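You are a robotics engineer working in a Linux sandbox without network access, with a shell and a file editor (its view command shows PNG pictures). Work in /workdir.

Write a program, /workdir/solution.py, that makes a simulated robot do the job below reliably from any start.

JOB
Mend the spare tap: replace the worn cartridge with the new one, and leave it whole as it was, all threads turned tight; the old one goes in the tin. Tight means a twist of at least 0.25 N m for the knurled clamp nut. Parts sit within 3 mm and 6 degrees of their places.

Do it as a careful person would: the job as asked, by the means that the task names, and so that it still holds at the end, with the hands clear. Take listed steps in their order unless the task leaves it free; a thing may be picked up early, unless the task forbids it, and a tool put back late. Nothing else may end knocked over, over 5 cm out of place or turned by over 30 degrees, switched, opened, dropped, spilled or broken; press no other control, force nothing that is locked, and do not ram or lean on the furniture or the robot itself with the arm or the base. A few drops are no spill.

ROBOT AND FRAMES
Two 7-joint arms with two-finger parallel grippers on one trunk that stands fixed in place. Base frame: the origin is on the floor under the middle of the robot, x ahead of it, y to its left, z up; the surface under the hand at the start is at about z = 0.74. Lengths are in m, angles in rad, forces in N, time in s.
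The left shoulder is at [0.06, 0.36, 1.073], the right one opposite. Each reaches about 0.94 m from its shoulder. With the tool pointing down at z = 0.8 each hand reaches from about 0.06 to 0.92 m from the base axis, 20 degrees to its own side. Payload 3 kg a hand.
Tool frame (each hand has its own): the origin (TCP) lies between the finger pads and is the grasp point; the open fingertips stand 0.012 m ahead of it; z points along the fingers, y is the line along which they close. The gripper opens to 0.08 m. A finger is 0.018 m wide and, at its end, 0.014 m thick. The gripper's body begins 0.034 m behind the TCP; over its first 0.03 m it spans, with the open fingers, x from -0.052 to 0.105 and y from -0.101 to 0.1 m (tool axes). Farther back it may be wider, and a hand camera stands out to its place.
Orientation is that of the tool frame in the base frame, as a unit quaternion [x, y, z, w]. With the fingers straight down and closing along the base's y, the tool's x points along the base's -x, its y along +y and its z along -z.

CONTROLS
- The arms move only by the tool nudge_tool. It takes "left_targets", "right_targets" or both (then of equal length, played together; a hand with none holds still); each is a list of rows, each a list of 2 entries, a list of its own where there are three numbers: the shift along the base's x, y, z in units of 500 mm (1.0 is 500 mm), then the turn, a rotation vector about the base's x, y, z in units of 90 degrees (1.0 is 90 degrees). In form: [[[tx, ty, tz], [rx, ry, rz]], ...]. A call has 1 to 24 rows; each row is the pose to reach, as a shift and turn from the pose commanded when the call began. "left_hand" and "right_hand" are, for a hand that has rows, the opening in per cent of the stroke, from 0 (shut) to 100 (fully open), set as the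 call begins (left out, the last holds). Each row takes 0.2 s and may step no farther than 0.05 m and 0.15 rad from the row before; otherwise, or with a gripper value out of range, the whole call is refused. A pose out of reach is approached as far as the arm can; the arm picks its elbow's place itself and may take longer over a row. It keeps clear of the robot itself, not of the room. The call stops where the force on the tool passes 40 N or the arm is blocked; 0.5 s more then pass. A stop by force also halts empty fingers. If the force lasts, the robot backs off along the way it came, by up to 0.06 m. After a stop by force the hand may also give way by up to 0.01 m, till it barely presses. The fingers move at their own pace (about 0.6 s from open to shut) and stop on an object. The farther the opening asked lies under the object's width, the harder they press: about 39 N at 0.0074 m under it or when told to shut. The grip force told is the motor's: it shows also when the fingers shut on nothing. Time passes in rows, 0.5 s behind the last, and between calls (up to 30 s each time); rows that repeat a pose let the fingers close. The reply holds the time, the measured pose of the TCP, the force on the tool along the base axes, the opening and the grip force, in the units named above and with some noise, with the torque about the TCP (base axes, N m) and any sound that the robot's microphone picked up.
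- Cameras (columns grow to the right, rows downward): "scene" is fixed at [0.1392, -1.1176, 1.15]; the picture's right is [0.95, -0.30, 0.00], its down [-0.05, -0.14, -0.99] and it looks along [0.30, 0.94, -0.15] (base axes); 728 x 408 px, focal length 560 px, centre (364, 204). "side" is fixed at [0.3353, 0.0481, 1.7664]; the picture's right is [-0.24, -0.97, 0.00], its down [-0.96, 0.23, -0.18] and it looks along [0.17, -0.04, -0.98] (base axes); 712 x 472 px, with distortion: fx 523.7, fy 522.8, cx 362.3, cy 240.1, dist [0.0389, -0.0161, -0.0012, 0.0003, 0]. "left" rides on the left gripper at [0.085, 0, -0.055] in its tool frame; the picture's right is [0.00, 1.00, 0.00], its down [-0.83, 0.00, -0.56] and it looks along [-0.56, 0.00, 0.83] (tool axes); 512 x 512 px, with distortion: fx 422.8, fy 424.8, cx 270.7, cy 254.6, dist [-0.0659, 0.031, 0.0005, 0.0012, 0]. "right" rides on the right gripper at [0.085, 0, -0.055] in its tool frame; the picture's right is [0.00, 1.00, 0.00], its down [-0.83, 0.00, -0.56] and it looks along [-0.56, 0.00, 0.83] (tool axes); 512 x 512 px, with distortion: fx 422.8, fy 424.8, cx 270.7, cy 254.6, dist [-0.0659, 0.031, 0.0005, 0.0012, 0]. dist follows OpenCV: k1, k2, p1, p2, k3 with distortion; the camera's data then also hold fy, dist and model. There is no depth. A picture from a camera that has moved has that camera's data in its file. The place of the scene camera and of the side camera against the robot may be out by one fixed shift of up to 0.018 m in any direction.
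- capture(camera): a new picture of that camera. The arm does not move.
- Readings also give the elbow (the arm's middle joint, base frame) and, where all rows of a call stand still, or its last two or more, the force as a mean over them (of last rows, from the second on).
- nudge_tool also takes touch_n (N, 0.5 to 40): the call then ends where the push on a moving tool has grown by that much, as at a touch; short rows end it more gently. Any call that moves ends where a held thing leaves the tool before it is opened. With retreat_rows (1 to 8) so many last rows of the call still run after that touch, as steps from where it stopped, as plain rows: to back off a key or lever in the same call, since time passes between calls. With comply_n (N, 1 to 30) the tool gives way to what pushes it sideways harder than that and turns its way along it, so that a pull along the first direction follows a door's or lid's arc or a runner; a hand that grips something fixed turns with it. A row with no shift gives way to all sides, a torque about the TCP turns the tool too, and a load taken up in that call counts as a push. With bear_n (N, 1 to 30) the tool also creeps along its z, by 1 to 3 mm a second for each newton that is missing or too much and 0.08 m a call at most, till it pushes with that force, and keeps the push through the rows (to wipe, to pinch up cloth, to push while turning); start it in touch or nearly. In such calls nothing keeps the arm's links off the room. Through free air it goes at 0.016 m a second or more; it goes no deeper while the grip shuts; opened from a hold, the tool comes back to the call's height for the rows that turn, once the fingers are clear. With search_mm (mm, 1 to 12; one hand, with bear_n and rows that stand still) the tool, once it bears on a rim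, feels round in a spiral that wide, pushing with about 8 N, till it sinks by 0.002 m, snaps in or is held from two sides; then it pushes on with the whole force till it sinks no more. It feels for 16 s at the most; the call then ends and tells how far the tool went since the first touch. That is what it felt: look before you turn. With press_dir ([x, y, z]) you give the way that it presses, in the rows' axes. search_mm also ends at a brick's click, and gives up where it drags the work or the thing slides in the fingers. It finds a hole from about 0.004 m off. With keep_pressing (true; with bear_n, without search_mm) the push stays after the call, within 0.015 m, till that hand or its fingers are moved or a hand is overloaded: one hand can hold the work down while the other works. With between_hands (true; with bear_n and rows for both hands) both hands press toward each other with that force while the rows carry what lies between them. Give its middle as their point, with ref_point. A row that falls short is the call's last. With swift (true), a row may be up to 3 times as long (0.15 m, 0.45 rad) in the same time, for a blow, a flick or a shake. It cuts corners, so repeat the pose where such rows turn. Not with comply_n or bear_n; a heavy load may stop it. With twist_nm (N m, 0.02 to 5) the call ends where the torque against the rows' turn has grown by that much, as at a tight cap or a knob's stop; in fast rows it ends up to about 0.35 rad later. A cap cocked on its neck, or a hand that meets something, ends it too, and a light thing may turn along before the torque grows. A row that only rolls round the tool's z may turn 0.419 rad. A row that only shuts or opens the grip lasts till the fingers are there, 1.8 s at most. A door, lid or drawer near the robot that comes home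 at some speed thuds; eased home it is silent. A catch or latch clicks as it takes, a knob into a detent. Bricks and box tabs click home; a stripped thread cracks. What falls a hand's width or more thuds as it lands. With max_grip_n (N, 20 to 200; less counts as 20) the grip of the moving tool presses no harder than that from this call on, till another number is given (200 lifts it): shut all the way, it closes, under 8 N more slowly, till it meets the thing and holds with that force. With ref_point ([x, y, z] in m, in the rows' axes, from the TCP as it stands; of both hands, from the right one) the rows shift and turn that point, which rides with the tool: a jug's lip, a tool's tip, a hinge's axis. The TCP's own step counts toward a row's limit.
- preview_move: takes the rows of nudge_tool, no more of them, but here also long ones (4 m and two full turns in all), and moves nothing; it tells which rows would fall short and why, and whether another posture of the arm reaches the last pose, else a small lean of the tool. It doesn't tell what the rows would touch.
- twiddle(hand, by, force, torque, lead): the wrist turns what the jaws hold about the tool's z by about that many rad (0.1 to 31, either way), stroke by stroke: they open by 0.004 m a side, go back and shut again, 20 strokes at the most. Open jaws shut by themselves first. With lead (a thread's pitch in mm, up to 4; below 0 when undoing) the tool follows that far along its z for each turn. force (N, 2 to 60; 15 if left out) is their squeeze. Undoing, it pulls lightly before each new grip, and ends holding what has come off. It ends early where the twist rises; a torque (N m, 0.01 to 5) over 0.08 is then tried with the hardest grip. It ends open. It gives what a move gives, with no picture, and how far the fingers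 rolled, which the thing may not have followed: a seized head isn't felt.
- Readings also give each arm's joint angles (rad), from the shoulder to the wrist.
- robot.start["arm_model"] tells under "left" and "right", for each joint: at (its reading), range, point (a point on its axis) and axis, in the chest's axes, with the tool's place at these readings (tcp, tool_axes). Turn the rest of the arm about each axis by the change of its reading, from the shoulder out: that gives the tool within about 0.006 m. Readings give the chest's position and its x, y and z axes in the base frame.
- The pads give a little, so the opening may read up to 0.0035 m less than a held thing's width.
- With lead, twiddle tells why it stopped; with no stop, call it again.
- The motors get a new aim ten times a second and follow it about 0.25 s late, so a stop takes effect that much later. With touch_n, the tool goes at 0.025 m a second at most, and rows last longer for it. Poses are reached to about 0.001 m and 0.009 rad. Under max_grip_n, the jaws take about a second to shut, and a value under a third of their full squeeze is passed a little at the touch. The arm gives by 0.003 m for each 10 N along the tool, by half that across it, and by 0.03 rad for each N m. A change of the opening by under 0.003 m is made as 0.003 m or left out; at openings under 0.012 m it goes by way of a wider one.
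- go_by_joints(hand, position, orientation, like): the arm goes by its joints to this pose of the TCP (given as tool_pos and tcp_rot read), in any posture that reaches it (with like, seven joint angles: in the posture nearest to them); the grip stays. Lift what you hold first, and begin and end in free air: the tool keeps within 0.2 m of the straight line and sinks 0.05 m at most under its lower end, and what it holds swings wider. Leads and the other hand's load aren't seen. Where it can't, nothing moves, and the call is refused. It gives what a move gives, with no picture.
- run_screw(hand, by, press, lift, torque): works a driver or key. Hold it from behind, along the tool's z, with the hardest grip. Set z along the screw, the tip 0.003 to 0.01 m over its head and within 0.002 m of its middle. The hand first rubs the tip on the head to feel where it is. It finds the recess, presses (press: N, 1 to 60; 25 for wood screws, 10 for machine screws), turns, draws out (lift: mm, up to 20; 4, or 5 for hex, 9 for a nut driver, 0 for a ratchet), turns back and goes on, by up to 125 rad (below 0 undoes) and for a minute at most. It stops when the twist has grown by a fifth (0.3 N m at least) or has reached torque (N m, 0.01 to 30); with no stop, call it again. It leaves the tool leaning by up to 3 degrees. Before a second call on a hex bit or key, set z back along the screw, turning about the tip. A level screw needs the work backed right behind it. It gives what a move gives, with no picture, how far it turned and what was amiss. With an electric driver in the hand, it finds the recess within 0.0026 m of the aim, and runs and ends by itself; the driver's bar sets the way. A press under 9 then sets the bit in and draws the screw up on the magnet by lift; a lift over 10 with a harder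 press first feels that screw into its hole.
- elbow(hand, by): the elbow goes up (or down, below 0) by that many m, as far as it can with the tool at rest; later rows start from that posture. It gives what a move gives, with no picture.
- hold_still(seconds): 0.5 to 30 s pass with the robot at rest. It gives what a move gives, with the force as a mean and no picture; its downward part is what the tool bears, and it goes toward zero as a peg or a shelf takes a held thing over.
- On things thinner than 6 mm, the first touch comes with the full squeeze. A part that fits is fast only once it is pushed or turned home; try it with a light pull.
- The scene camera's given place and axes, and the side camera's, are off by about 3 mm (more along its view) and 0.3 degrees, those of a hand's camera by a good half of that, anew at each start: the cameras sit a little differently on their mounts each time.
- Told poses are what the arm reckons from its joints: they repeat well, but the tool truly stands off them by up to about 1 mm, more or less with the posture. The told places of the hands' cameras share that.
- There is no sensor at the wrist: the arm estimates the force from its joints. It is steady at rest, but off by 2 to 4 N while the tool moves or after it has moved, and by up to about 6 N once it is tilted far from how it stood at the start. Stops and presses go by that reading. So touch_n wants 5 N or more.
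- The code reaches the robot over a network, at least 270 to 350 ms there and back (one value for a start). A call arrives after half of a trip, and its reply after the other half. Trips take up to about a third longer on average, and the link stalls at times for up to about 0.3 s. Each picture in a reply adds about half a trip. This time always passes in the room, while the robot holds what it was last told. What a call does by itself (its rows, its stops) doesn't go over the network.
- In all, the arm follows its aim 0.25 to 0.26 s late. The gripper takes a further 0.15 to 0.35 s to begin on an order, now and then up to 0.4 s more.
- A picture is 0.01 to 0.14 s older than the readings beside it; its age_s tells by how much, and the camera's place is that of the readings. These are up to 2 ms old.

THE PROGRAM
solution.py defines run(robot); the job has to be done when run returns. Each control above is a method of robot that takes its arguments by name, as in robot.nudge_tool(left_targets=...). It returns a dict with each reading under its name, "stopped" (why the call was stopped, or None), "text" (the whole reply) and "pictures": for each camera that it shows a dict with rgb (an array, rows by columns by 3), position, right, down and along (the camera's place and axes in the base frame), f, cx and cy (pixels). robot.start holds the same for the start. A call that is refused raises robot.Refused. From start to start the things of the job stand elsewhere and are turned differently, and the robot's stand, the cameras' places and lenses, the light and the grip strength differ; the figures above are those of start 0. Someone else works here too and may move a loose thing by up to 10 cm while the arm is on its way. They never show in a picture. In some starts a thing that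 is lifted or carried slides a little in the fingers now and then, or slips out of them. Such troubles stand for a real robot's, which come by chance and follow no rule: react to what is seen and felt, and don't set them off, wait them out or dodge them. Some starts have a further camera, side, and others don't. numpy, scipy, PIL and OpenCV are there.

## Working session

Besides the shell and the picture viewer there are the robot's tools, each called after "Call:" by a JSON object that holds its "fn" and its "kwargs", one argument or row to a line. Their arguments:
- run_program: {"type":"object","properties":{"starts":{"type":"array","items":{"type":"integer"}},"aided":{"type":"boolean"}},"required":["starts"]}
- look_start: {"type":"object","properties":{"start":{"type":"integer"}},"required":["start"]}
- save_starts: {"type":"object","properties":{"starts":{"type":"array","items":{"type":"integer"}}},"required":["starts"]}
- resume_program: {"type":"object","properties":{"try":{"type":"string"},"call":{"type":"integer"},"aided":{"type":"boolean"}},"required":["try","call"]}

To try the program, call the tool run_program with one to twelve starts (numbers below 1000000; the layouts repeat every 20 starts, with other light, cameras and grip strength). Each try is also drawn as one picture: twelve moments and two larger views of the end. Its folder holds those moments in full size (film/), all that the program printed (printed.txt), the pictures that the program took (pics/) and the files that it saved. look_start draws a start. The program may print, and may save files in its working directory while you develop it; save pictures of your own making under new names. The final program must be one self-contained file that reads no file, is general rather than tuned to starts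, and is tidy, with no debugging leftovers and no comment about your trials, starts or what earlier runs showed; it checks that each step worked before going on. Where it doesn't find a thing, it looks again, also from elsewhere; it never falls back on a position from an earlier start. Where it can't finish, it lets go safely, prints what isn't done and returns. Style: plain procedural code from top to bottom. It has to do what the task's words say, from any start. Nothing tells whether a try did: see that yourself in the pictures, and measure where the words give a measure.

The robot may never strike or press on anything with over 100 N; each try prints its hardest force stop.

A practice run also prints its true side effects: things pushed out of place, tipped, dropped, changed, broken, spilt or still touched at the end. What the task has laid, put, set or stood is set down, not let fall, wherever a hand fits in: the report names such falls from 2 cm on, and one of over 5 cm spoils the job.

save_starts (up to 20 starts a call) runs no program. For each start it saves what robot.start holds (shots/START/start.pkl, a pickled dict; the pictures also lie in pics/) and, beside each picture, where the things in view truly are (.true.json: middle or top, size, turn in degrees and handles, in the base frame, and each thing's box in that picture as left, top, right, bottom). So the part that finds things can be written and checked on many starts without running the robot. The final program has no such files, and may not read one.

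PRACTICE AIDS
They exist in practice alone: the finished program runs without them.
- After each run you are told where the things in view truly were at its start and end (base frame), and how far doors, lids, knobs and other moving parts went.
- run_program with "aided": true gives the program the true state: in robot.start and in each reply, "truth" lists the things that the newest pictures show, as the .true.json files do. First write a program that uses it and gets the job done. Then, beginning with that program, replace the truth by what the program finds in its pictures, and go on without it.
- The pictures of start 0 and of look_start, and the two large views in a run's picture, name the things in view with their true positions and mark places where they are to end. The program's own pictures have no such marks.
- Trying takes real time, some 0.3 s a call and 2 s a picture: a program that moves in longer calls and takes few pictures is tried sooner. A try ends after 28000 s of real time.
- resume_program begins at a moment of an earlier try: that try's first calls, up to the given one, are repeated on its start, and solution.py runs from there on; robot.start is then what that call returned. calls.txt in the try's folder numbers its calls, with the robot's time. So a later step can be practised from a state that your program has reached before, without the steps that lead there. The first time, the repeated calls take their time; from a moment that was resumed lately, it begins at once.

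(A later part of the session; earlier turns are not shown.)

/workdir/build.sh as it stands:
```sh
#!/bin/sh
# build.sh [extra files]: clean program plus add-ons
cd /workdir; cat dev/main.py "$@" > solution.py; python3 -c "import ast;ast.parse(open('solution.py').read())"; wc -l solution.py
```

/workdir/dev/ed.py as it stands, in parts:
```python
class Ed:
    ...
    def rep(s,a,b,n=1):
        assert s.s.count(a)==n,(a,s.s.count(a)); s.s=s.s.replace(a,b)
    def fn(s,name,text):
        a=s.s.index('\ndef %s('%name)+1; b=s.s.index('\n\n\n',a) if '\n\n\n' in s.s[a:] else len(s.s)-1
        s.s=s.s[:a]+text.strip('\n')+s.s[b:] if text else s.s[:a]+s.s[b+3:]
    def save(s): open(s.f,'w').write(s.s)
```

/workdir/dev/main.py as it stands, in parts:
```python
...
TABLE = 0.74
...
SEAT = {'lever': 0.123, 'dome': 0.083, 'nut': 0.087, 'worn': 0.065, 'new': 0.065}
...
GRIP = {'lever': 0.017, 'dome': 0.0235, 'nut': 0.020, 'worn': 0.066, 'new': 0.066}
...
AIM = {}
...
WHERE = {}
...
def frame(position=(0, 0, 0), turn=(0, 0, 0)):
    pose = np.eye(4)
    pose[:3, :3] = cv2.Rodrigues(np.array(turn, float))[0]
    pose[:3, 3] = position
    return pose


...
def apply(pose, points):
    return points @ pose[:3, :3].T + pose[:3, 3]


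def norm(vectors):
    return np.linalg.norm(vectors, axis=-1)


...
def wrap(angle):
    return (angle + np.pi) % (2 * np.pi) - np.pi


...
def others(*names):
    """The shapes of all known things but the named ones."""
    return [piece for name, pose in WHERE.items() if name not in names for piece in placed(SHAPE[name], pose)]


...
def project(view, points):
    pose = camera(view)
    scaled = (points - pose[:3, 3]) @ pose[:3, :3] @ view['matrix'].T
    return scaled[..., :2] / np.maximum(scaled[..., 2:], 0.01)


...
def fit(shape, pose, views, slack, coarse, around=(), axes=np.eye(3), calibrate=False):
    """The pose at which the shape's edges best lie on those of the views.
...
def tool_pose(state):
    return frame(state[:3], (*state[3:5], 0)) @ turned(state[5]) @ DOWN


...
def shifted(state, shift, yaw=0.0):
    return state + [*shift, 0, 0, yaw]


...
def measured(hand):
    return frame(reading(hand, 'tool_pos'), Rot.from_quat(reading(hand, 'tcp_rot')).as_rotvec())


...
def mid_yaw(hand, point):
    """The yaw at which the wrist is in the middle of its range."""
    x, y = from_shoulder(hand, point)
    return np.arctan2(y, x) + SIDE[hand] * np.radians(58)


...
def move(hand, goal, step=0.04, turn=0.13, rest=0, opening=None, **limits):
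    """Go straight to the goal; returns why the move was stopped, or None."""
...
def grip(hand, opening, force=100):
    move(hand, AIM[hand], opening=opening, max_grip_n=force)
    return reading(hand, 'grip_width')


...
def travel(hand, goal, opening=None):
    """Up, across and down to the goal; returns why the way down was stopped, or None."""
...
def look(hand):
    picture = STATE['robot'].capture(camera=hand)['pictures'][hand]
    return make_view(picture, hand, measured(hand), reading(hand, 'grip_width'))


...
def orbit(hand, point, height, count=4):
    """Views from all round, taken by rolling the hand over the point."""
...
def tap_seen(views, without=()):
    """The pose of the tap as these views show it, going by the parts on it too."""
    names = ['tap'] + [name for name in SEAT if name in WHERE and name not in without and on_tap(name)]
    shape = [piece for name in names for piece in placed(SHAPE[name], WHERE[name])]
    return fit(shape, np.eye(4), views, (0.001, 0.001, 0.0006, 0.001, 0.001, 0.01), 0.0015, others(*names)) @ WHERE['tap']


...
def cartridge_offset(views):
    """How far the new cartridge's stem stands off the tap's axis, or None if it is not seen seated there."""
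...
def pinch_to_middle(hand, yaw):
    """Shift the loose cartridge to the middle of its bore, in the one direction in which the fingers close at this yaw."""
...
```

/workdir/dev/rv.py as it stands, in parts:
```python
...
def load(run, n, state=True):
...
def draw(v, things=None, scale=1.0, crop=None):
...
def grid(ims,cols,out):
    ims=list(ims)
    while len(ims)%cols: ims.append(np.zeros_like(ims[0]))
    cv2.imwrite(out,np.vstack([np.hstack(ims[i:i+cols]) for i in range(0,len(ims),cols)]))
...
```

```bash
cd /workdir && awk '/> fit_on lever/{f=1} f' runs/039_start76/log.txt | sed -E 's/ +/ /g' | grep -vE 'reachable' | cut -c1-230 | sed -n 1,90p
```

```text
 > fit_on lever t=937
 > fetch lever t=937
 > pick_up lever t=937
 > reach_for lever t=937
 mv l [0.36 0.4 1.08 0. 0. 0. ] e [ 0.8 -0.4 -0.5] [-0.1 0.1 0.6] F [0.6, -0.3, -0.4] Tz 0.13 w 0.08 j7 0.206
 = plan_grasp lever -> [right, [ 0.5779 0.1929 0.757 -0. -0. -0.1144], 0.0520, 0.0360, False] 
 mv r [ 0.5779 0.1929 0.901 -0. -0. -0.1144] e [-0.5 -0.6 -0.4] [-0.3 -0.4 -0.1] F [1.2, 0.2, -1.0] Tz 0.1 w 0.0524 j7 1.007
 mv r [ 0.5779 0.1929 0.792 -0. -0. -0.1144] e [-0.3 -0.7 -0.3] [-0.1 -0.5 -0.1] F [1.0, 1.0, -1.7] Tz 0.22 w 0.0524 j7 1.012
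 = track lever -> True v110 merit 0.45 [0.5778 0.1933 0.7659] tilt 180.0 yaw -151.9 TRUE [0.607, 0.209, 0.753] foot 0.740 tilt 180 yaw 28.0 
 mv r [ 0.5778 0.1933 0.7919 -0. -0. -0.1028] e [-0.5 -0.6 -0.2] [-0.1 -0.5 0.2] F [1.0, -0.1, -0.5] Tz 0.28 w 0.0524 j7 0.998
 mv r [ 0.5778 0.1933 0.7569 -0.0001 -0.0003 -0.1028] e [-0.5 -0.5 -0.3] [-0.1 -0.4 0.2] F [1.8, -0.3, 0.0] Tz 0.08 w 0.0524 j7 0.998
 = track lever -> True v111 merit 0.36 [0.5775 0.1935 0.7659] tilt 180.0 yaw -152.4 TRUE [0.607, 0.209, 0.753] foot 0.740 tilt 180 yaw 28.0 
 mv r [ 0.5778 0.1933 0.7569 -0.0001 -0.0003 -0.1028] e [-0.5 -0.5 -0.1] [-0.1 -0.4 0.2] F [2.0, 0.1, 0.0] Tz 0.08 w 0.0352 j7 0.998
 < reach_for -> [right, False] 
 mv r [ 0.5778 0.1934 0.7969 -0.0001 -0.0003 -0.1028] e [-0.4 -0.6 -0.2] [-0.1 -0.4 0. ] F [0.7, 0.9, -3.0] Tz 0.05 w 0.0352 j7 0.997
 = look_in_hand right -> [v112, [0.5758 0.193 0.8073] tilt 179.0 yaw -152.6] seen True merit [0.18, 0.15, 0.14, 0.12] grip [ 1.5 -0. -10.6] pitch -179.4 TRUE [0.607, 0.208, 0.793] foot 0.780 tilt 180 yaw 28.0 
 < pick_up -> right 
 > hand_over right t=967
 mv r [ 0.5778 0.1934 0.9881 -0.0001 -0.0003 -0.1028] e [-1. -0.1 0.4] [-0.2 -0.2 0.2] F [1.9, 0.3, -3.2] Tz -0.08 w 0.0352 j7 0.977
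 mv r [ 0.4211 -0.0424 1.0409 1.5632 0.0104 0.7361] e [-0.1 -0.3 -0.5] [ 0.1 -0.7 -0.2] F [1.2, 0.3, -1.9] Tz 0.25 w 0.0352 j7 -1.745
 = look_in_hand right -> [v113, [ 0.4235 -0.0495 1.0422] tilt 93.0 yaw -166.0] seen True merit [0.47, 0.23, 0.08, 0.05] grip [-3. -0.4 -6.8] pitch 175.9 TRUE [0.429, -0.039, 1.073] foot 1.019 tilt 91 yaw 90.0 
 mv l [ 0.4173 0.0672 1.0361 -1.6205 -0.0864 -1.8474] e [ 0.9 -0.5 -1. ] [-0. -0.2 0. ] F [1.2, -1.9, -0.6] Tz -0.11 w 0.052 j7 -1.782
 mv l [ 0.4202 0.0124 1.039 -1.6205 -0.0864 -1.8474] e [ 1.4 -0.8 -0.7] [-0. 0. 0.] F [0.4, -0.3, -1.4] Tz -0.03 w 0.052 j7 -1.758
 mv l [ 0.4208 -0.0354 1.0398 -1.6205 -0.0864 -1.8474] e [ 0.9 -0.5 -0.4] [-0. 0. 0.] F [-1.0, -1.1, -1.2] Tz 0.01 w 0.052 j7 -1.745
 mv l [ 0.4208 -0.0354 1.0398 -1.6205 -0.0864 -1.8474] e [ 0.1 -0.4 -0.6] [ 0.1 0.8 -0.5] F [-1.2, -0.5, 0.1] Tz -0.38 w 0.0354 j7 -1.745
 mv r [ 0.4211 -0.0424 1.0409 1.5632 0.0104 0.7361] e [-0.3 -0.2 -0.5] [ 0. -0.4 -0. ] F [1.3, -0.7, -2.6] Tz 0.2 w 0.0512 j7 -1.742
 mv r [ 0.4218 -0.1524 1.0418 1.5632 0.0104 0.7361] e [ 0.1 -0.4 -0.5] [-0. -0.6 -0.3] F [1.8, 1.5, -1.4] Tz 0.46 w 0.0512 j7 -1.738
 < hand_over -> left 
 mv r [ 0.36 -0.4 1.08 0. 0. 0. ] e [-0.4 -0.2 -0.3] [-0.1 -0.3 0. ] F [1.6, 0.2, -0.9] Tz 0.02 w 0.0512 j7 -0.583
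 mv l [0.36 0.4 1.08 0. 0. 0. ] e [1. 0. 0.] [0.1 0. 0.2] F [-0.8, -1.6, -1.4] Tz 0.12 w 0.0352 j7 0.162
 = look_in_hand left -> [v115, [0.363 0.3991 1.0626] tilt 2.1 yaw -146.9] seen True merit [0.2, 0.17, 0.08, 0.05] grip [-2. -0.9 17.4] pitch -0.8 TRUE [0.39, 0.418, 1.075] foot 1.061 tilt 1 yaw 214.0 
 < fetch -> left cpu 1.2
 > put_on left t=1008
 mv l [ 0.4842 0.0477 0.9221 0. 0. -3.7121] e [ 0.6 -0. -0.3] [ 0.2 -0.3 0.4] F [0.7, -1.3, -1.1] Tz 0.07 w 0.0352 j7 -3.271
 mv l [ 0.4842 0.0477 0.9004 0. 0. -3.7121] e [ 0.9 -0.2 -0.5] [ 0.2 -0.3 0.5] F [-0.2, -1.8, -0.2] Tz 0.18 w 0.0352 j7 -3.313
 = look_in_hand left -> [v116, [0.484 0.0494 0.8825] tilt 2.6 yaw 0.7] seen False merit [0.15, 0.16, 0.14, 0.09] grip [-2. -0.9 17.4] pitch -0.8 TRUE [0.451, 0.047, 0.895] foot 0.881 tilt 1 yaw 1.0 
 < put_on -> False 
 > set_down left t=1018
 = plan_set_down left -> [ 0.4024 0.1916 0.7581 0. -0. -1.0439] 
 mv l [ 0.4842 0.0477 0.9221 0. 0. -3.7121] e [ 0.9 -0.3 -0.1] [ 0.2 -0.3 0.5] F [0.3, -0.6, -1.4] Tz 0.03 w 0.0352 j7 -3.262
 mv l [ 0.4024 0.1916 0.9221 0. 0. -1.0439] e [ 0.8 0.1 -0.6] [ 0.3 0.2 -0.1] F [0.1, -1.8, -1.4] Tz -0.05 w 0.0352 j7 -0.311
 mv l [ 0.4024 0.1916 0.7781 0. 0. -1.0439] e [ 0.7 -0.2 -0.3] [-0.1 0.1 0.4] F [0.0, -0.9, -0.3] Tz 0.11 w 0.0352 j7 -1.173
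 = look_in_hand left -> [v117, [0.4036 0.1889 0.7604] tilt 2.3 yaw 152.5] seen True merit [0.23, 0.22, 0.1, 0.08] grip [-2.4 -0.9 17.4] pitch -0.9 TRUE [0.434, 0.176, 0.773] foot 0.759 tilt 1 yaw 154.0 
 mv l [ 0.4024 0.1916 0.7573 0. 0. -1.0439] e [ 0.8 -0.2 -0. ] [-0.1 0.1 0.4] F [0.4, -2.1, 1.0] Tz 0.04 w 0.0352 j7 -1.271
 = look_in_hand left -> [v118, [0.4037 0.1889 0.7397] tilt 2.3 yaw 152.7] seen True merit [0.19, 0.13, 0.09, 0.14] grip [-2.4 -0.8 17.6] pitch -1.2 TRUE [0.434, 0.175, 0.753] foot 0.739 tilt 1 yaw 154.0 
 > let_go left t=1038
 mv l [ 0.4024 0.1916 0.7573 0. 0. -1.0439] e [ 0.8 -0.3 -0. ] [-0.1 0.1 0.4] F [0.6, -2.4, 0.9] Tz 0.04 w 0.0512 j7 -1.271
 mv l [ 0.4024 0.1916 0.8073 0. 0. -1.0439] e [ 0.4 -0. -0.1] [-0.1 0.1 0.4] F [0.0, -2.1, -0.4] Tz 0.05 w 0.0512 j7 -0.993
 < let_go -> None 
 = track lever -> True v119 merit 0.57 [0.4037 0.1895 0.7398] tilt 0.0 yaw 154.4 TRUE [0.434, 0.176, 0.753] foot 0.740 tilt 0 yaw 154.0 
 < set_down -> None cpu 1.2
 > fetch lever t=1042
 > pick_up lever t=1042
 > reach_for lever t=1042
 = plan_grasp lever -> [left, [ 0.4037 0.1895 0.7568 0.0004 0.0006 -3.5881], 0.0520, 0.0360, False] 
 mv l [ 0.4024 0.1916 0.901 0. 0. -1.0439] e [ 0.7 -0.9 -0.4] [-0.2 -0. 0.4] F [0.3, -0.9, 0.7] Tz 0.1 w 0.0512 j7 -0.297
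 mv l [ 0.4037 0.1895 0.901 0.0004 0.0006 -3.5881] e [ 0.9 -0.3 -0.3] [ 0.1 -0.1 0. ] F [-0.1, -1.6, -0.1] Tz 0.01 w 0.0512 j7 -2.519
 mv l [ 0.4037 0.1895 0.7918 0.0004 0.0006 -3.5881] e [ 1.2 -0. 0.1] [ 0.1 -0.1 0.2] F [0.7, -0.3, 1.8] Tz 0.18 w 0.0512 j7 -2.299
 = track lever -> True v120 merit 0.64 [0.4036 0.1895 0.7396] tilt 0.1 yaw 154.1 TRUE [0.434, 0.176, 0.753] foot 0.740 tilt 0 yaw 154.0 
 mv l [ 0.4036 0.1895 0.7916 0.0004 0.0006 -3.593 ] e [1.3 0. 0.4] [ 0.1 -0.1 0.5] F [0.8, -0.3, 1.8] Tz 0.18 w 0.0512 j7 -2.299
 mv l [ 0.4036 0.1895 0.7566 -0.0002 0.0013 -3.593 ] e [ 0.8 -0.4 -0.4] [-0. -0.2 0.5] F [1.1, 0.6, 0.3] Tz 0.16 w 0.0512 j7 -2.175
 = track lever -> True v121 merit 0.57 [0.4034 0.1892 0.7395] tilt 0.1 yaw 154.1 TRUE [0.434, 0.176, 0.753] foot 0.740 tilt 0 yaw 154.0 
 mv l [ 0.4026 0.1896 0.7566 -0.0002 0.0013 -3.593 ] e [ 1.1 0.1 -0.3] [ 0.1 -0.1 0.5] F [0.5, 0.0, 0.3] Tz 0.06 w 0.0512 j7 -2.175
 mv l [ 0.4026 0.1896 0.7566 -0.0002 0.0013 -3.593 ] e [ 1.2 -0. -0.4] [ 0.1 -0.1 0.5] F [1.0, -0.7, 1.0] Tz -0.01 w 0.0358 j7 -2.175
 < reach_for -> [left, False] 
 mv l [ 0.4027 0.1896 0.7966 -0.0002 0.0013 -3.593 ] e [ 0.9 -0. 0.2] [ 0.1 -0.1 0.5] F [0.5, -1.5, -1.4] Tz -0.04 w 0.0358 j7 -2.316
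 = look_in_hand left -> [v122, [0.403 0.1888 0.7798] tilt 0.1 yaw 154.4] seen True merit [0.57, 0.57, 0.31, 0.19] grip [-0.2 1. 17. ] pitch 0.0 TRUE [0.433, 0.175, 0.793] foot 0.780 tilt 0 yaw 154.0 
 < pick_up -> left 
 < fetch -> left 
 > put_on left t=1066
 mv l [ 0.4027 0.1896 0.9211 -0.0002 0.0013 -3.593 ] e [ 0.9 -0.3 -0.5] [ 0.1 -0.1 0.5] F [-0.9, 0.3, -1.2] Tz -0.04 w 0.0358 j7 -2.553
 mv l [0.4829 0.0486 0.9211 0. 0. 0.0067] e [ 1.3 -0.4 -0.3] [ 0. -0.1 0.2] F [0.2, -1.1, -1.0] Tz 0.04 w 0.0358 j7 0.258
 mv l [0.4829 0.0486 0.9 0. 0. 0.0067] e [ 1.2 -0.5 -0.4] [ 0. -0.1 0.1] F [-0.4, -0.7, 0.0] Tz 0.05 w 0.0358 j7 0.223
 = look_in_hand left -> [v123, [0.4858 0.0477 0.8825] tilt 0.9 yaw 0.4] seen True merit [0.59, 0.59, 0.27, 0.26] grip [-1.7 -0.4 17.1] pitch 0.7 TRUE [0.451, 0.048, 0.896] foot 0.883 tilt 0 yaw 0.0 
 = tap_seen [v123] -> [0.483 0.0494 0.74 ] tilt 0.1 yaw 0.2 
 mv l [0.48 0.0503 0.9 0. 0. 0.0019] e [ 1.5 -0.2 -0.8] [ 0. -0. 0.4] F [0.3, -1.6, -0.1] Tz 0.09 w 0.0358 j7 0.225
 = look_in_hand left -> [v124, [0.4833 0.0497 0.8823] tilt 0.8 yaw 0.4] seen True merit [0.57, 0.58, 0.29, 0.24] grip [-1.8 -0.5 16.9] pitch 0.8 TRUE [0.449, 0.05, 0.896] foot 0.883 tilt 0 yaw 0.0 
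 = tap_seen [v124] -> [0.483 0.0494 0.74 ] tilt 0.0 yaw 0.3 
 mv l [0.48 0.0503 0.8809 0. 0. 0.0019] e [ 2.4 -0.1 -0. ] [ 0. -0. 0.4] F [0.0, -1.2, 1.6] Tz 0.03 w 0.0358 j7 0.194
 = look_in_hand left -> [v125, [0.4836 0.0496 0.8641] tilt 0.4 yaw 0.2] seen True merit [0.58, 0.58, 0.32, 0.22] grip [-1.2 -0.6 16.8] pitch 0.3 TRUE [0.45, 0.05, 0.877] foot 0.864 tilt 0 yaw 0.0 
 > let_go left t=1084
 mv l [0.48 0.0503 0.8809 0. 0. 0.0019] e [ 2.4 -0.1 -0. ] [ 0. -0. 0.4] F [-0.4, -1.4, 1.5] Tz 0.04 w 0.0517 j7 0.194
 mv l [0.48 0.0503 0.9309 0. 0. 0.0019] e [ 2.4 0.2 -0.5] [ 0. -0.1 0.4] F [-1.0, -1.4, 0.6] Tz 0.0 w 0.0517 j7 0.297
 < let_go -> None 
 < put_on -> True 
 > press_home lever t=1088
 mv l [ 0.483 0.0496 0.9309 0. 0. -0.0015] e [ 1.9 0.1 -0.4] [ 0. -0. 0.5] F [-0.4, -1.0, -0.1] Tz 0.03 w 0.0118 j7 0.291
 mv l [ 0.483 0.0496 0.921 0. 0. -0.0015] e [ 2.9 0.5 -0.6] [ 0. -0. 0.5] F [-0.7, -0.8, 0.8] Tz 0.25 w 0.0118 j7 0.272
 mv l [ 0.483 0.0496 0.9014 0. 0. -0.0015] e [ 2.9 0.1 -0. ] [ 0. -0. 0.5] F [-0.1, -0.3, 0.8] Tz 0.02 w 0.0118 j7 0.23 !! heard: snap
 mv l [ 0.483 0.0496 0.921 0. 0. -0.0015] e [ 2.5 -0.2 -0.5] [ 0. -0. 0.5] F [-0.4, -1.2, -0.4] Tz 0.11 w 0.0118 j7 0.271
```

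```bash
cd /workdir && for d in runs/03[2589]_start*; do [ -f $d/log.txt ] || continue; printf "%s s%s p%s h%s %s | " "$(basename $d | cut -c10-)" "$(grep -c '> screw_on' $d/log.txt)" "$(grep -c '> pinch_to' $d/log.txt)" "$(grep -c '> press_home' $d/log.txt)" "$(grep 'cartridge_offset' $d/log.txt | tail -1 | sed -E 's/.*off (\[[^]]*\]).*/\1/; s/ +/ /g')"; done | fold -w 200
```

```text
40 s1 p0 h2 [-0.12 0.17] | 41 s1 p2 h2 [0.16 0.02] | 42 s1 p2 h2 [0.18 0.07] | 43 s1 p2 h2 [ 0.04 -0.08] | 44 s1 p2 h2 [-0.04 -0.08] | 45 s1 p6 h2 [0.08 0.21] | 46 s1 p2 h2 [-0.01 0.2 ] | 47 s1 p2 h2 
[-0.15 -0.16] | 48 s1 p0 h2 [-0.21 0.08] | 49 s1 p4 h2 [ 0.03 -0.15] | 50 s1 p4 h2 [-0.04 0.05] | 51 s1 p4 h2 [-0.07 0.06] | 52 s2 p8 h2 [ 0.04 -0.15] | 53 s1 p4 h2 [ 0.01 -0.15] | 54 s1 p2 h2 [0.03 0
.04] | 55 s1 p4 h2 [0.02 0.02] | 56 s1 p2 h2 [ 0.14 -0.01] | 57 s1 p0 h2 [0.14 0.19] | 58 s1 p6 h2 [-0.06 0.14] | 59 s1 p0 h2 [ 0.13 -0.1 ] | 60 s1 p2 h2 [0.06 0.08] | 61 s4 p24 h2 [0.55 0.41] | 62 s1
 p2 h2 [0.2 0.09] | 63 s1 p2 h2 [-0.07 0.04] | 64 s1 p4 h2 [-0.04 -0.04] | 65 s1 p2 h2 [-0.13 0.05] | 66 s1 p2 h2 [0.21 0.06] | 67 s4 p24 h2 [ 0.48 -0.05] | 68 s1 p2 h2 [-0.12 -0.07] | 69 s1 p2 h2 [0.
05 0.1 ] | 70 s1 p2 h2 [-0.24 0.02] | 71 s1 p2 h2 [-0.25 -0.22] | 72 s1 p2 h2 [ 0.02 -0.1 ] | 73 s1 p4 h2 [ 0.04 -0.01] | 74 s1 p2 h2 [-0.04 -0.08] | 75 s1 p2 h2 [0.18 0.18] | 76 s1 p6 h2 [ 0.17 -0.03
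] | 77 s1 p2 h2 [-0.03 -0.05] | 78 s1 p2 h2 [-0.05 0.13] | 79 s1 p2 h2 [0.12 0.04] | 80 s1 p0 h2 [-0.17 -0.16] | 81 s1 p4 h2 [ 0.03 -0.07] | 82 s1 p2 h2 [0.03 0.01] | 83 s1 p2 h2 [ 0.1 -0.17] | 
```

```bash
cd /workdir && for d in runs/0[23]*_start*; do [ -f $d/log.txt ] || continue; n=$(awk '/> fit_on new/{f=1} /> fit_on nut/{f=0} f' $d/log.txt | grep -c '> hand_over'); t=$(awk '/> fit_on new/{f=1} /> fit_on nut/{f=0} f' $d/log.txt | grep -c 'thud'); [ $n -gt 0 -o $t -gt 0 ] && echo "$(basename $d) handover=$n thud=$t screw=$(grep -c '> screw_on' $d/log.txt) pinch=$(grep -c '> pinch_to' $d/log.txt) $(grep 'cartridge_offset' $d/log.txt | tail -1 | sed -E 's/.*off (\[[^]]*\]).*/\1/; s/ +/ /g')"; done; cat dev/rv.py
```

```text
024_start6 handover=0 thud=1 screw=1 pinch=0 [ 0.03 -0.15 -0. ]
027_start36 handover=1 thud=0 screw=2 pinch=6 [ 0.07 -0.01]
028_start1 handover=2 thud=0 screw=1 pinch=2 [0.24 0.12]
028_start2 handover=1 thud=0 screw=0 pinch=0 
028_start3 handover=1 thud=0 screw=1 pinch=0 [ 0.11 -0.07]
028_start4 handover=1 thud=0 screw=0 pinch=0 
029_start10 handover=1 thud=0 screw=1 pinch=2 [0.21 0.12]
029_start5 handover=2 thud=0 screw=0 pinch=2 [-0.02 0. ]
029_start7 handover=1 thud=0 screw=0 pinch=4 [ 0.24 -0.05]
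029_start8 handover=2 thud=0 screw=1 pinch=4 [0. 0.03]
029_start9 handover=2 thud=0 screw=1 pinch=2 [ 0.04 -0.12]
032_start49 handover=1 thud=1 screw=1 pinch=4 [ 0.03 -0.15]
038_start61 handover=1 thud=1 screw=4 pinch=24 [0.55 0.41]
038_start67 handover=0 thud=1 screw=4 pinch=24 [ 0.48 -0.05]
"""replay tools for the new pickles"""
import pickle, sys, glob, cv2, numpy as np
sys.path.insert(0,'/workdir/dev')
import main as M
np.set_printoptions(suppress=True, precision=4, linewidth=200)
def load(run, n, state=True):
    d=pickle.load(open(glob.glob('/workdir/runs/%s/v%03d.pkl'%(run,n))[0],'rb'))
    d['pic']['rgb']=cv2.imdecode(d['png'],1)
    if state:
        for k in ('WHERE','HELD','MOUNT','AIM'):
            getattr(M,k).clear(); getattr(M,k).update(d[k])
        M.STATE.update(d['extra'])
        f=glob.glob('/workdir/runs/%s/map.pkl'%run)
        if f: M.STATE['map']=pickle.load(open(f[0],'rb'))
    v=M.make_view(d['pic'],d['hand'],d['tool'],d['w']); v['n']=n; v['d']=d
    return v
def image(v):
    p=v['d']['pic']
    return cv2.undistort(p['rgb'],v['matrix'],np.array(p.get('dist',np.zeros(5)),float))[...,::-1].copy()
def draw(v, things=None, scale=1.0, crop=None):
    im=cv2.resize(image(v),None,fx=scale,fy=scale,interpolation=cv2.INTER_CUBIC)
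    if things is None:
        things=list(v['d']['WHERE'].items())+[(h['name'],v['tool']@h['grip']) for k,h in v['d']['HELD'].items() if k==v['hand']]
    for name,pose in things:
        pts,_=M.visible(v,M.placed(M.SHAPE[name],pose),[p for n,q in things if q is not pose for p in M.placed(M.SHAPE[n],q)])
        for x,y in M.project(v,pts) if len(pts) else []:
            cv2.circle(im,(int((x+.5)*scale),int((y+.5)*scale)),1,(0,255,0),-1)
    cv2.putText(im,'v%d t%.0f'%(v['n'],v['d']['t']),(5,18),0,0.6,(0,255,255),2)
    return im
def grid(ims,cols,out):
    ims=list(ims)
    while len(ims)%cols: ims.append(np.zeros_like(ims[0]))
    cv2.imwrite(out,np.vstack([np.hstack(ims[i:i+cols]) for i in range(0,len(ims),cols)]))
if __name__=='__main__':
    run=sys.argv[1]; ns=[]
    for a in sys.argv[4:]:
        ns+=range(int(a.split('-')[0]),int(a.split('-')[-1])+1)
    grid([draw(load(run,n),scale=float(sys.argv[3])) for n in ns],int(sys.argv[2]),'/tmp/o.png')
```

```bash
cd /workdir && cat > /tmp/c.py <<'E'
import sys; sys.path.insert(0,'/workdir/dev')
import rv, cv2, numpy as np, main as M
ims=[]
for run,ns in (('038_start61',[83,84,85,86]),('038_start67',[72,73,74,75])):
    vs=[rv.load(run,n) for n in ns]
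    tap=M.tap_seen(vs,('new',))
    pose=M.fit(M.CARTRIDGE, tap@M.frame(M.UP*M.SEAT['new']), vs,(0.001,0.001,0.001,0.002,0.002,0),0.0012,M.others('new'))
    print(run, 'tap',tap[:3,3],tap[:3,2],'known',M.WHERE['tap'][:3,3],M.WHERE['tap'][:3,2],'cart',pose[:3,3],pose[:3,2])
    print([t for t in vs[-1]['d']['truth'] if 'new' in t['name']])
    for v in vs:
        S=3
        im=rv.draw(v,[('tap',tap),('new',pose)],S)
        c=(M.project(v,M.apply(tap,M.UP*0.105))*S).astype(int)
        im=cv2.copyMakeBorder(im,300,300,300,300,cv2.BORDER_CONSTANT)
        ims.append(im[c[1]+300-260:c[1]+300+260,c[0]+300-240:c[0]+300+240])
rv.grid(ims,4,'/tmp/o.png')
E
python3 /tmp/c.py
```

```text
038_start61 tap [ 0.5823 -0.0495  0.7398] [-0.0008 -0.0022  1.    ] known [ 0.5819 -0.0494  0.74  ] [-0. -0.  1.] cart [ 0.583  -0.0497  0.8044] [-0.0003 -0.0034  1.    ]
[{'name': 'new cartridge', 'centre': [0.584, -0.05, 0.841], 'size': [0.035, 0.035, 0.072], 'yaw': -111.0, 'tilt': 0, 'foot_top_z': [0.805, 0.877]}]
038_start67 tap [0.5345 0.0513 0.74  ] [-0.0029  0.0013  1.    ] known [0.5343 0.0513 0.74  ] [-0.  0.  1.] cart [0.5347 0.0513 0.8049] [-0.0023  0.0016  1.    ]
[{'name': 'new cartridge', 'centre': [0.533, 0.05, 0.841], 'size': [0.035, 0.035, 0.072], 'yaw': -145.0, 'tilt': 0, 'foot_top_z': [0.805, 0.877]}]
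```

View /tmp/o.png

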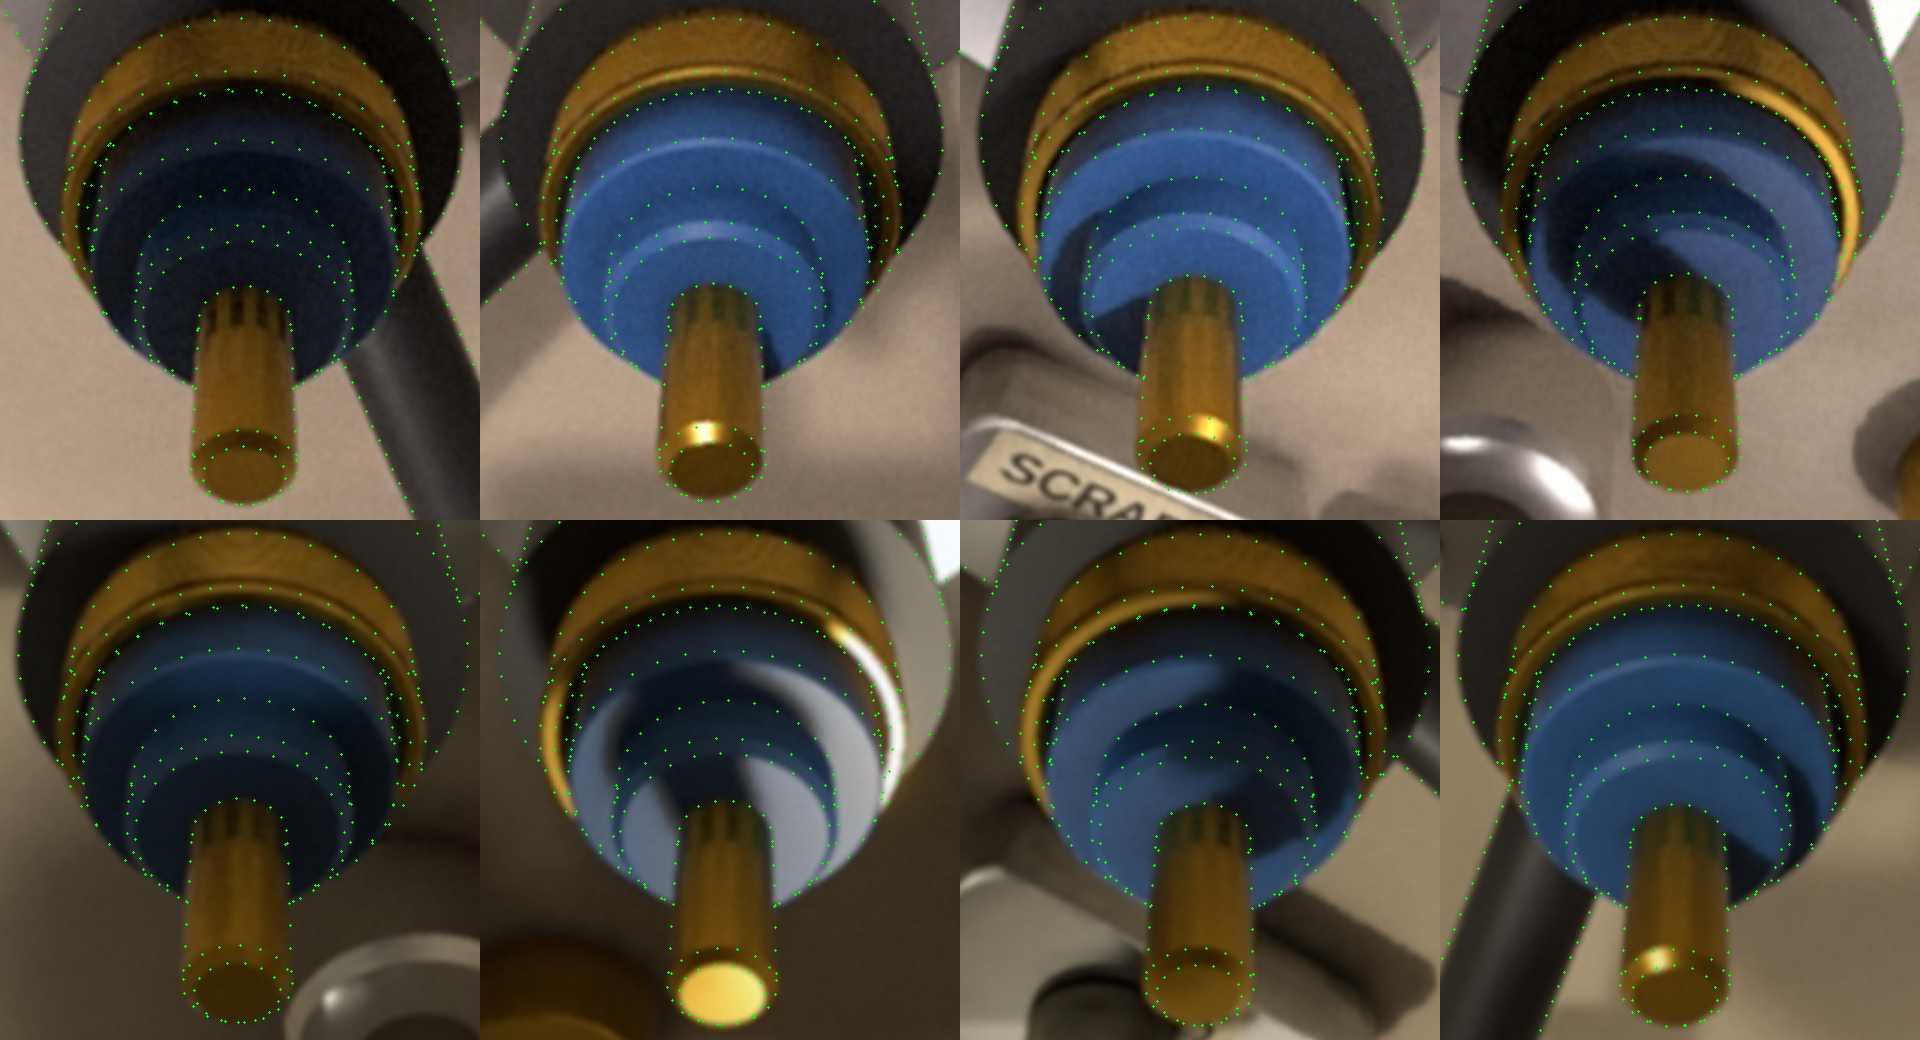

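```bash
cd /workdir && cp dev/main.py dev/main_039.py && cat dev/ed.py && python3 - <<'E'
import sys; sys.path.insert(0,'dev')
from ed import Ed
e=Ed()
e.fn('pinch_to_middle','''def pinch_to_middle(hand, offset):
    """Shift the loose cartridge, which stands so far off, to the middle of its bore by shutting the fingers on its stem."""
    tap = WHERE['tap'][:3, 3]
    centre = mid_yaw(hand, tap)
    yaw = centre + wrap(2 * (np.arctan2(offset[0], -offset[1]) - centre)) / 2
    goal = np.array([*tap[:2], TABLE + SEAT['new'] + GRIP['new'], 0, 0, yaw])
    if travel(hand, goal, 0.022):
        return
    closing, view = tool_pose(goal)[:3, 1], look(hand)
    target, before = tap_seen([view], ('new',))[:3, 3], cartridge_offset([view])
    for _ in range(5):
        for _ in range(12):
            miss = (target - measured(hand)[:3, 3]) @ closing
            if abs(miss) < 0.0001:
                break
            move(hand, shifted(AIM[hand], 0.6 * miss * closing), rest=1)
        grip(hand, 0, 20)
        grip(hand, 0.022)
        after = cartridge_offset([look(hand)])
        if before is None or after is None or abs((offset + after - before) @ closing) < 0.00013:
            return
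        target = target - 0.8 * (offset + after - before)
''')
e.rep('''    for _ in range(3):
        offset = cartridge_offset(orbit(hand, tap, 0.165))
        if offset is None or norm(offset) < 0.00025:
            return offset is not None
        for side in (1, -1):
            pinch_to_middle(hand, mid_yaw(hand, tap) + side * np.pi / 4)
''','''    for _ in range(6):
        offset = cartridge_offset(orbit(hand, tap, 0.165))
        if offset is None or norm(offset) < 0.00025:
            return offset is not None
        pinch_to_middle(hand, offset)
''')
e.save()
E
diff dev/main_039.py dev/main.py; ./build.sh dev/dbg.py
```

```text
class Ed:
    def __init__(s,f='/workdir/dev/main.py'): s.f=f; s.s=open(f).read()
    def rep(s,a,b,n=1):
        assert s.s.count(a)==n,(a,s.s.count(a)); s.s=s.s.replace(a,b)
    def fn(s,name,text):
        a=s.s.index('\ndef %s('%name)+1; b=s.s.index('\n\n\n',a) if '\n\n\n' in s.s[a:] else len(s.s)-1
        s.s=s.s[:a]+text.strip('\n')+s.s[b:] if text else s.s[:a]+s.s[b+3:]
    def save(s): open(s.f,'w').write(s.s)
1288,1290c1288,1293
< def pinch_to_middle(hand, yaw):
<     """Shift the loose cartridge to the middle of its bore, in the one direction in which the fingers close at this yaw."""
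<     goal = np.array([*WHERE['tap'][:2, 3], TABLE + SEAT['new'] + GRIP['new'], 0, 0, yaw])
---
> def pinch_to_middle(hand, offset):
>     """Shift the loose cartridge, which stands so far off, to the middle of its bore by shutting the fingers on its stem."""
>     tap = WHERE['tap'][:3, 3]
>     centre = mid_yaw(hand, tap)
>     yaw = centre + wrap(2 * (np.arctan2(offset[0], -offset[1]) - centre)) / 2
>     goal = np.array([*tap[:2], TABLE + SEAT['new'] + GRIP['new'], 0, 0, yaw])
1293,1299c1296,1298
<     closing, target = tool_pose(goal)[:3, 1], goal[:3]
<     for attempt in range(6):
<         view = look(hand)
<         offset = cartridge_offset([view])
<         if offset is None or abs(offset @ closing) < 0.00013:
<             return
<         target = target - 0.8 * offset if attempt else tap_seen([view], ('new',))[:3, 3]
---
>     closing, view = tool_pose(goal)[:3, 1], look(hand)
>     target, before = tap_seen([view], ('new',))[:3, 3], cartridge_offset([view])
>     for _ in range(5):
1306a1306,1309
>         after = cartridge_offset([look(hand)])
>         if before is None or after is None or abs((offset + after - before) @ closing) < 0.00013:
>             return
>         target = target - 0.8 * (offset + after - before)
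1313c1316
<     for _ in range(3):
---
>     for _ in range(6):
1317,1318c1320
<         for side in (1, -1):
<             pinch_to_middle(hand, mid_yaw(hand, tap) + side * np.pi / 4)
---
>         pinch_to_middle(hand, offset)
1575 solution.py
```

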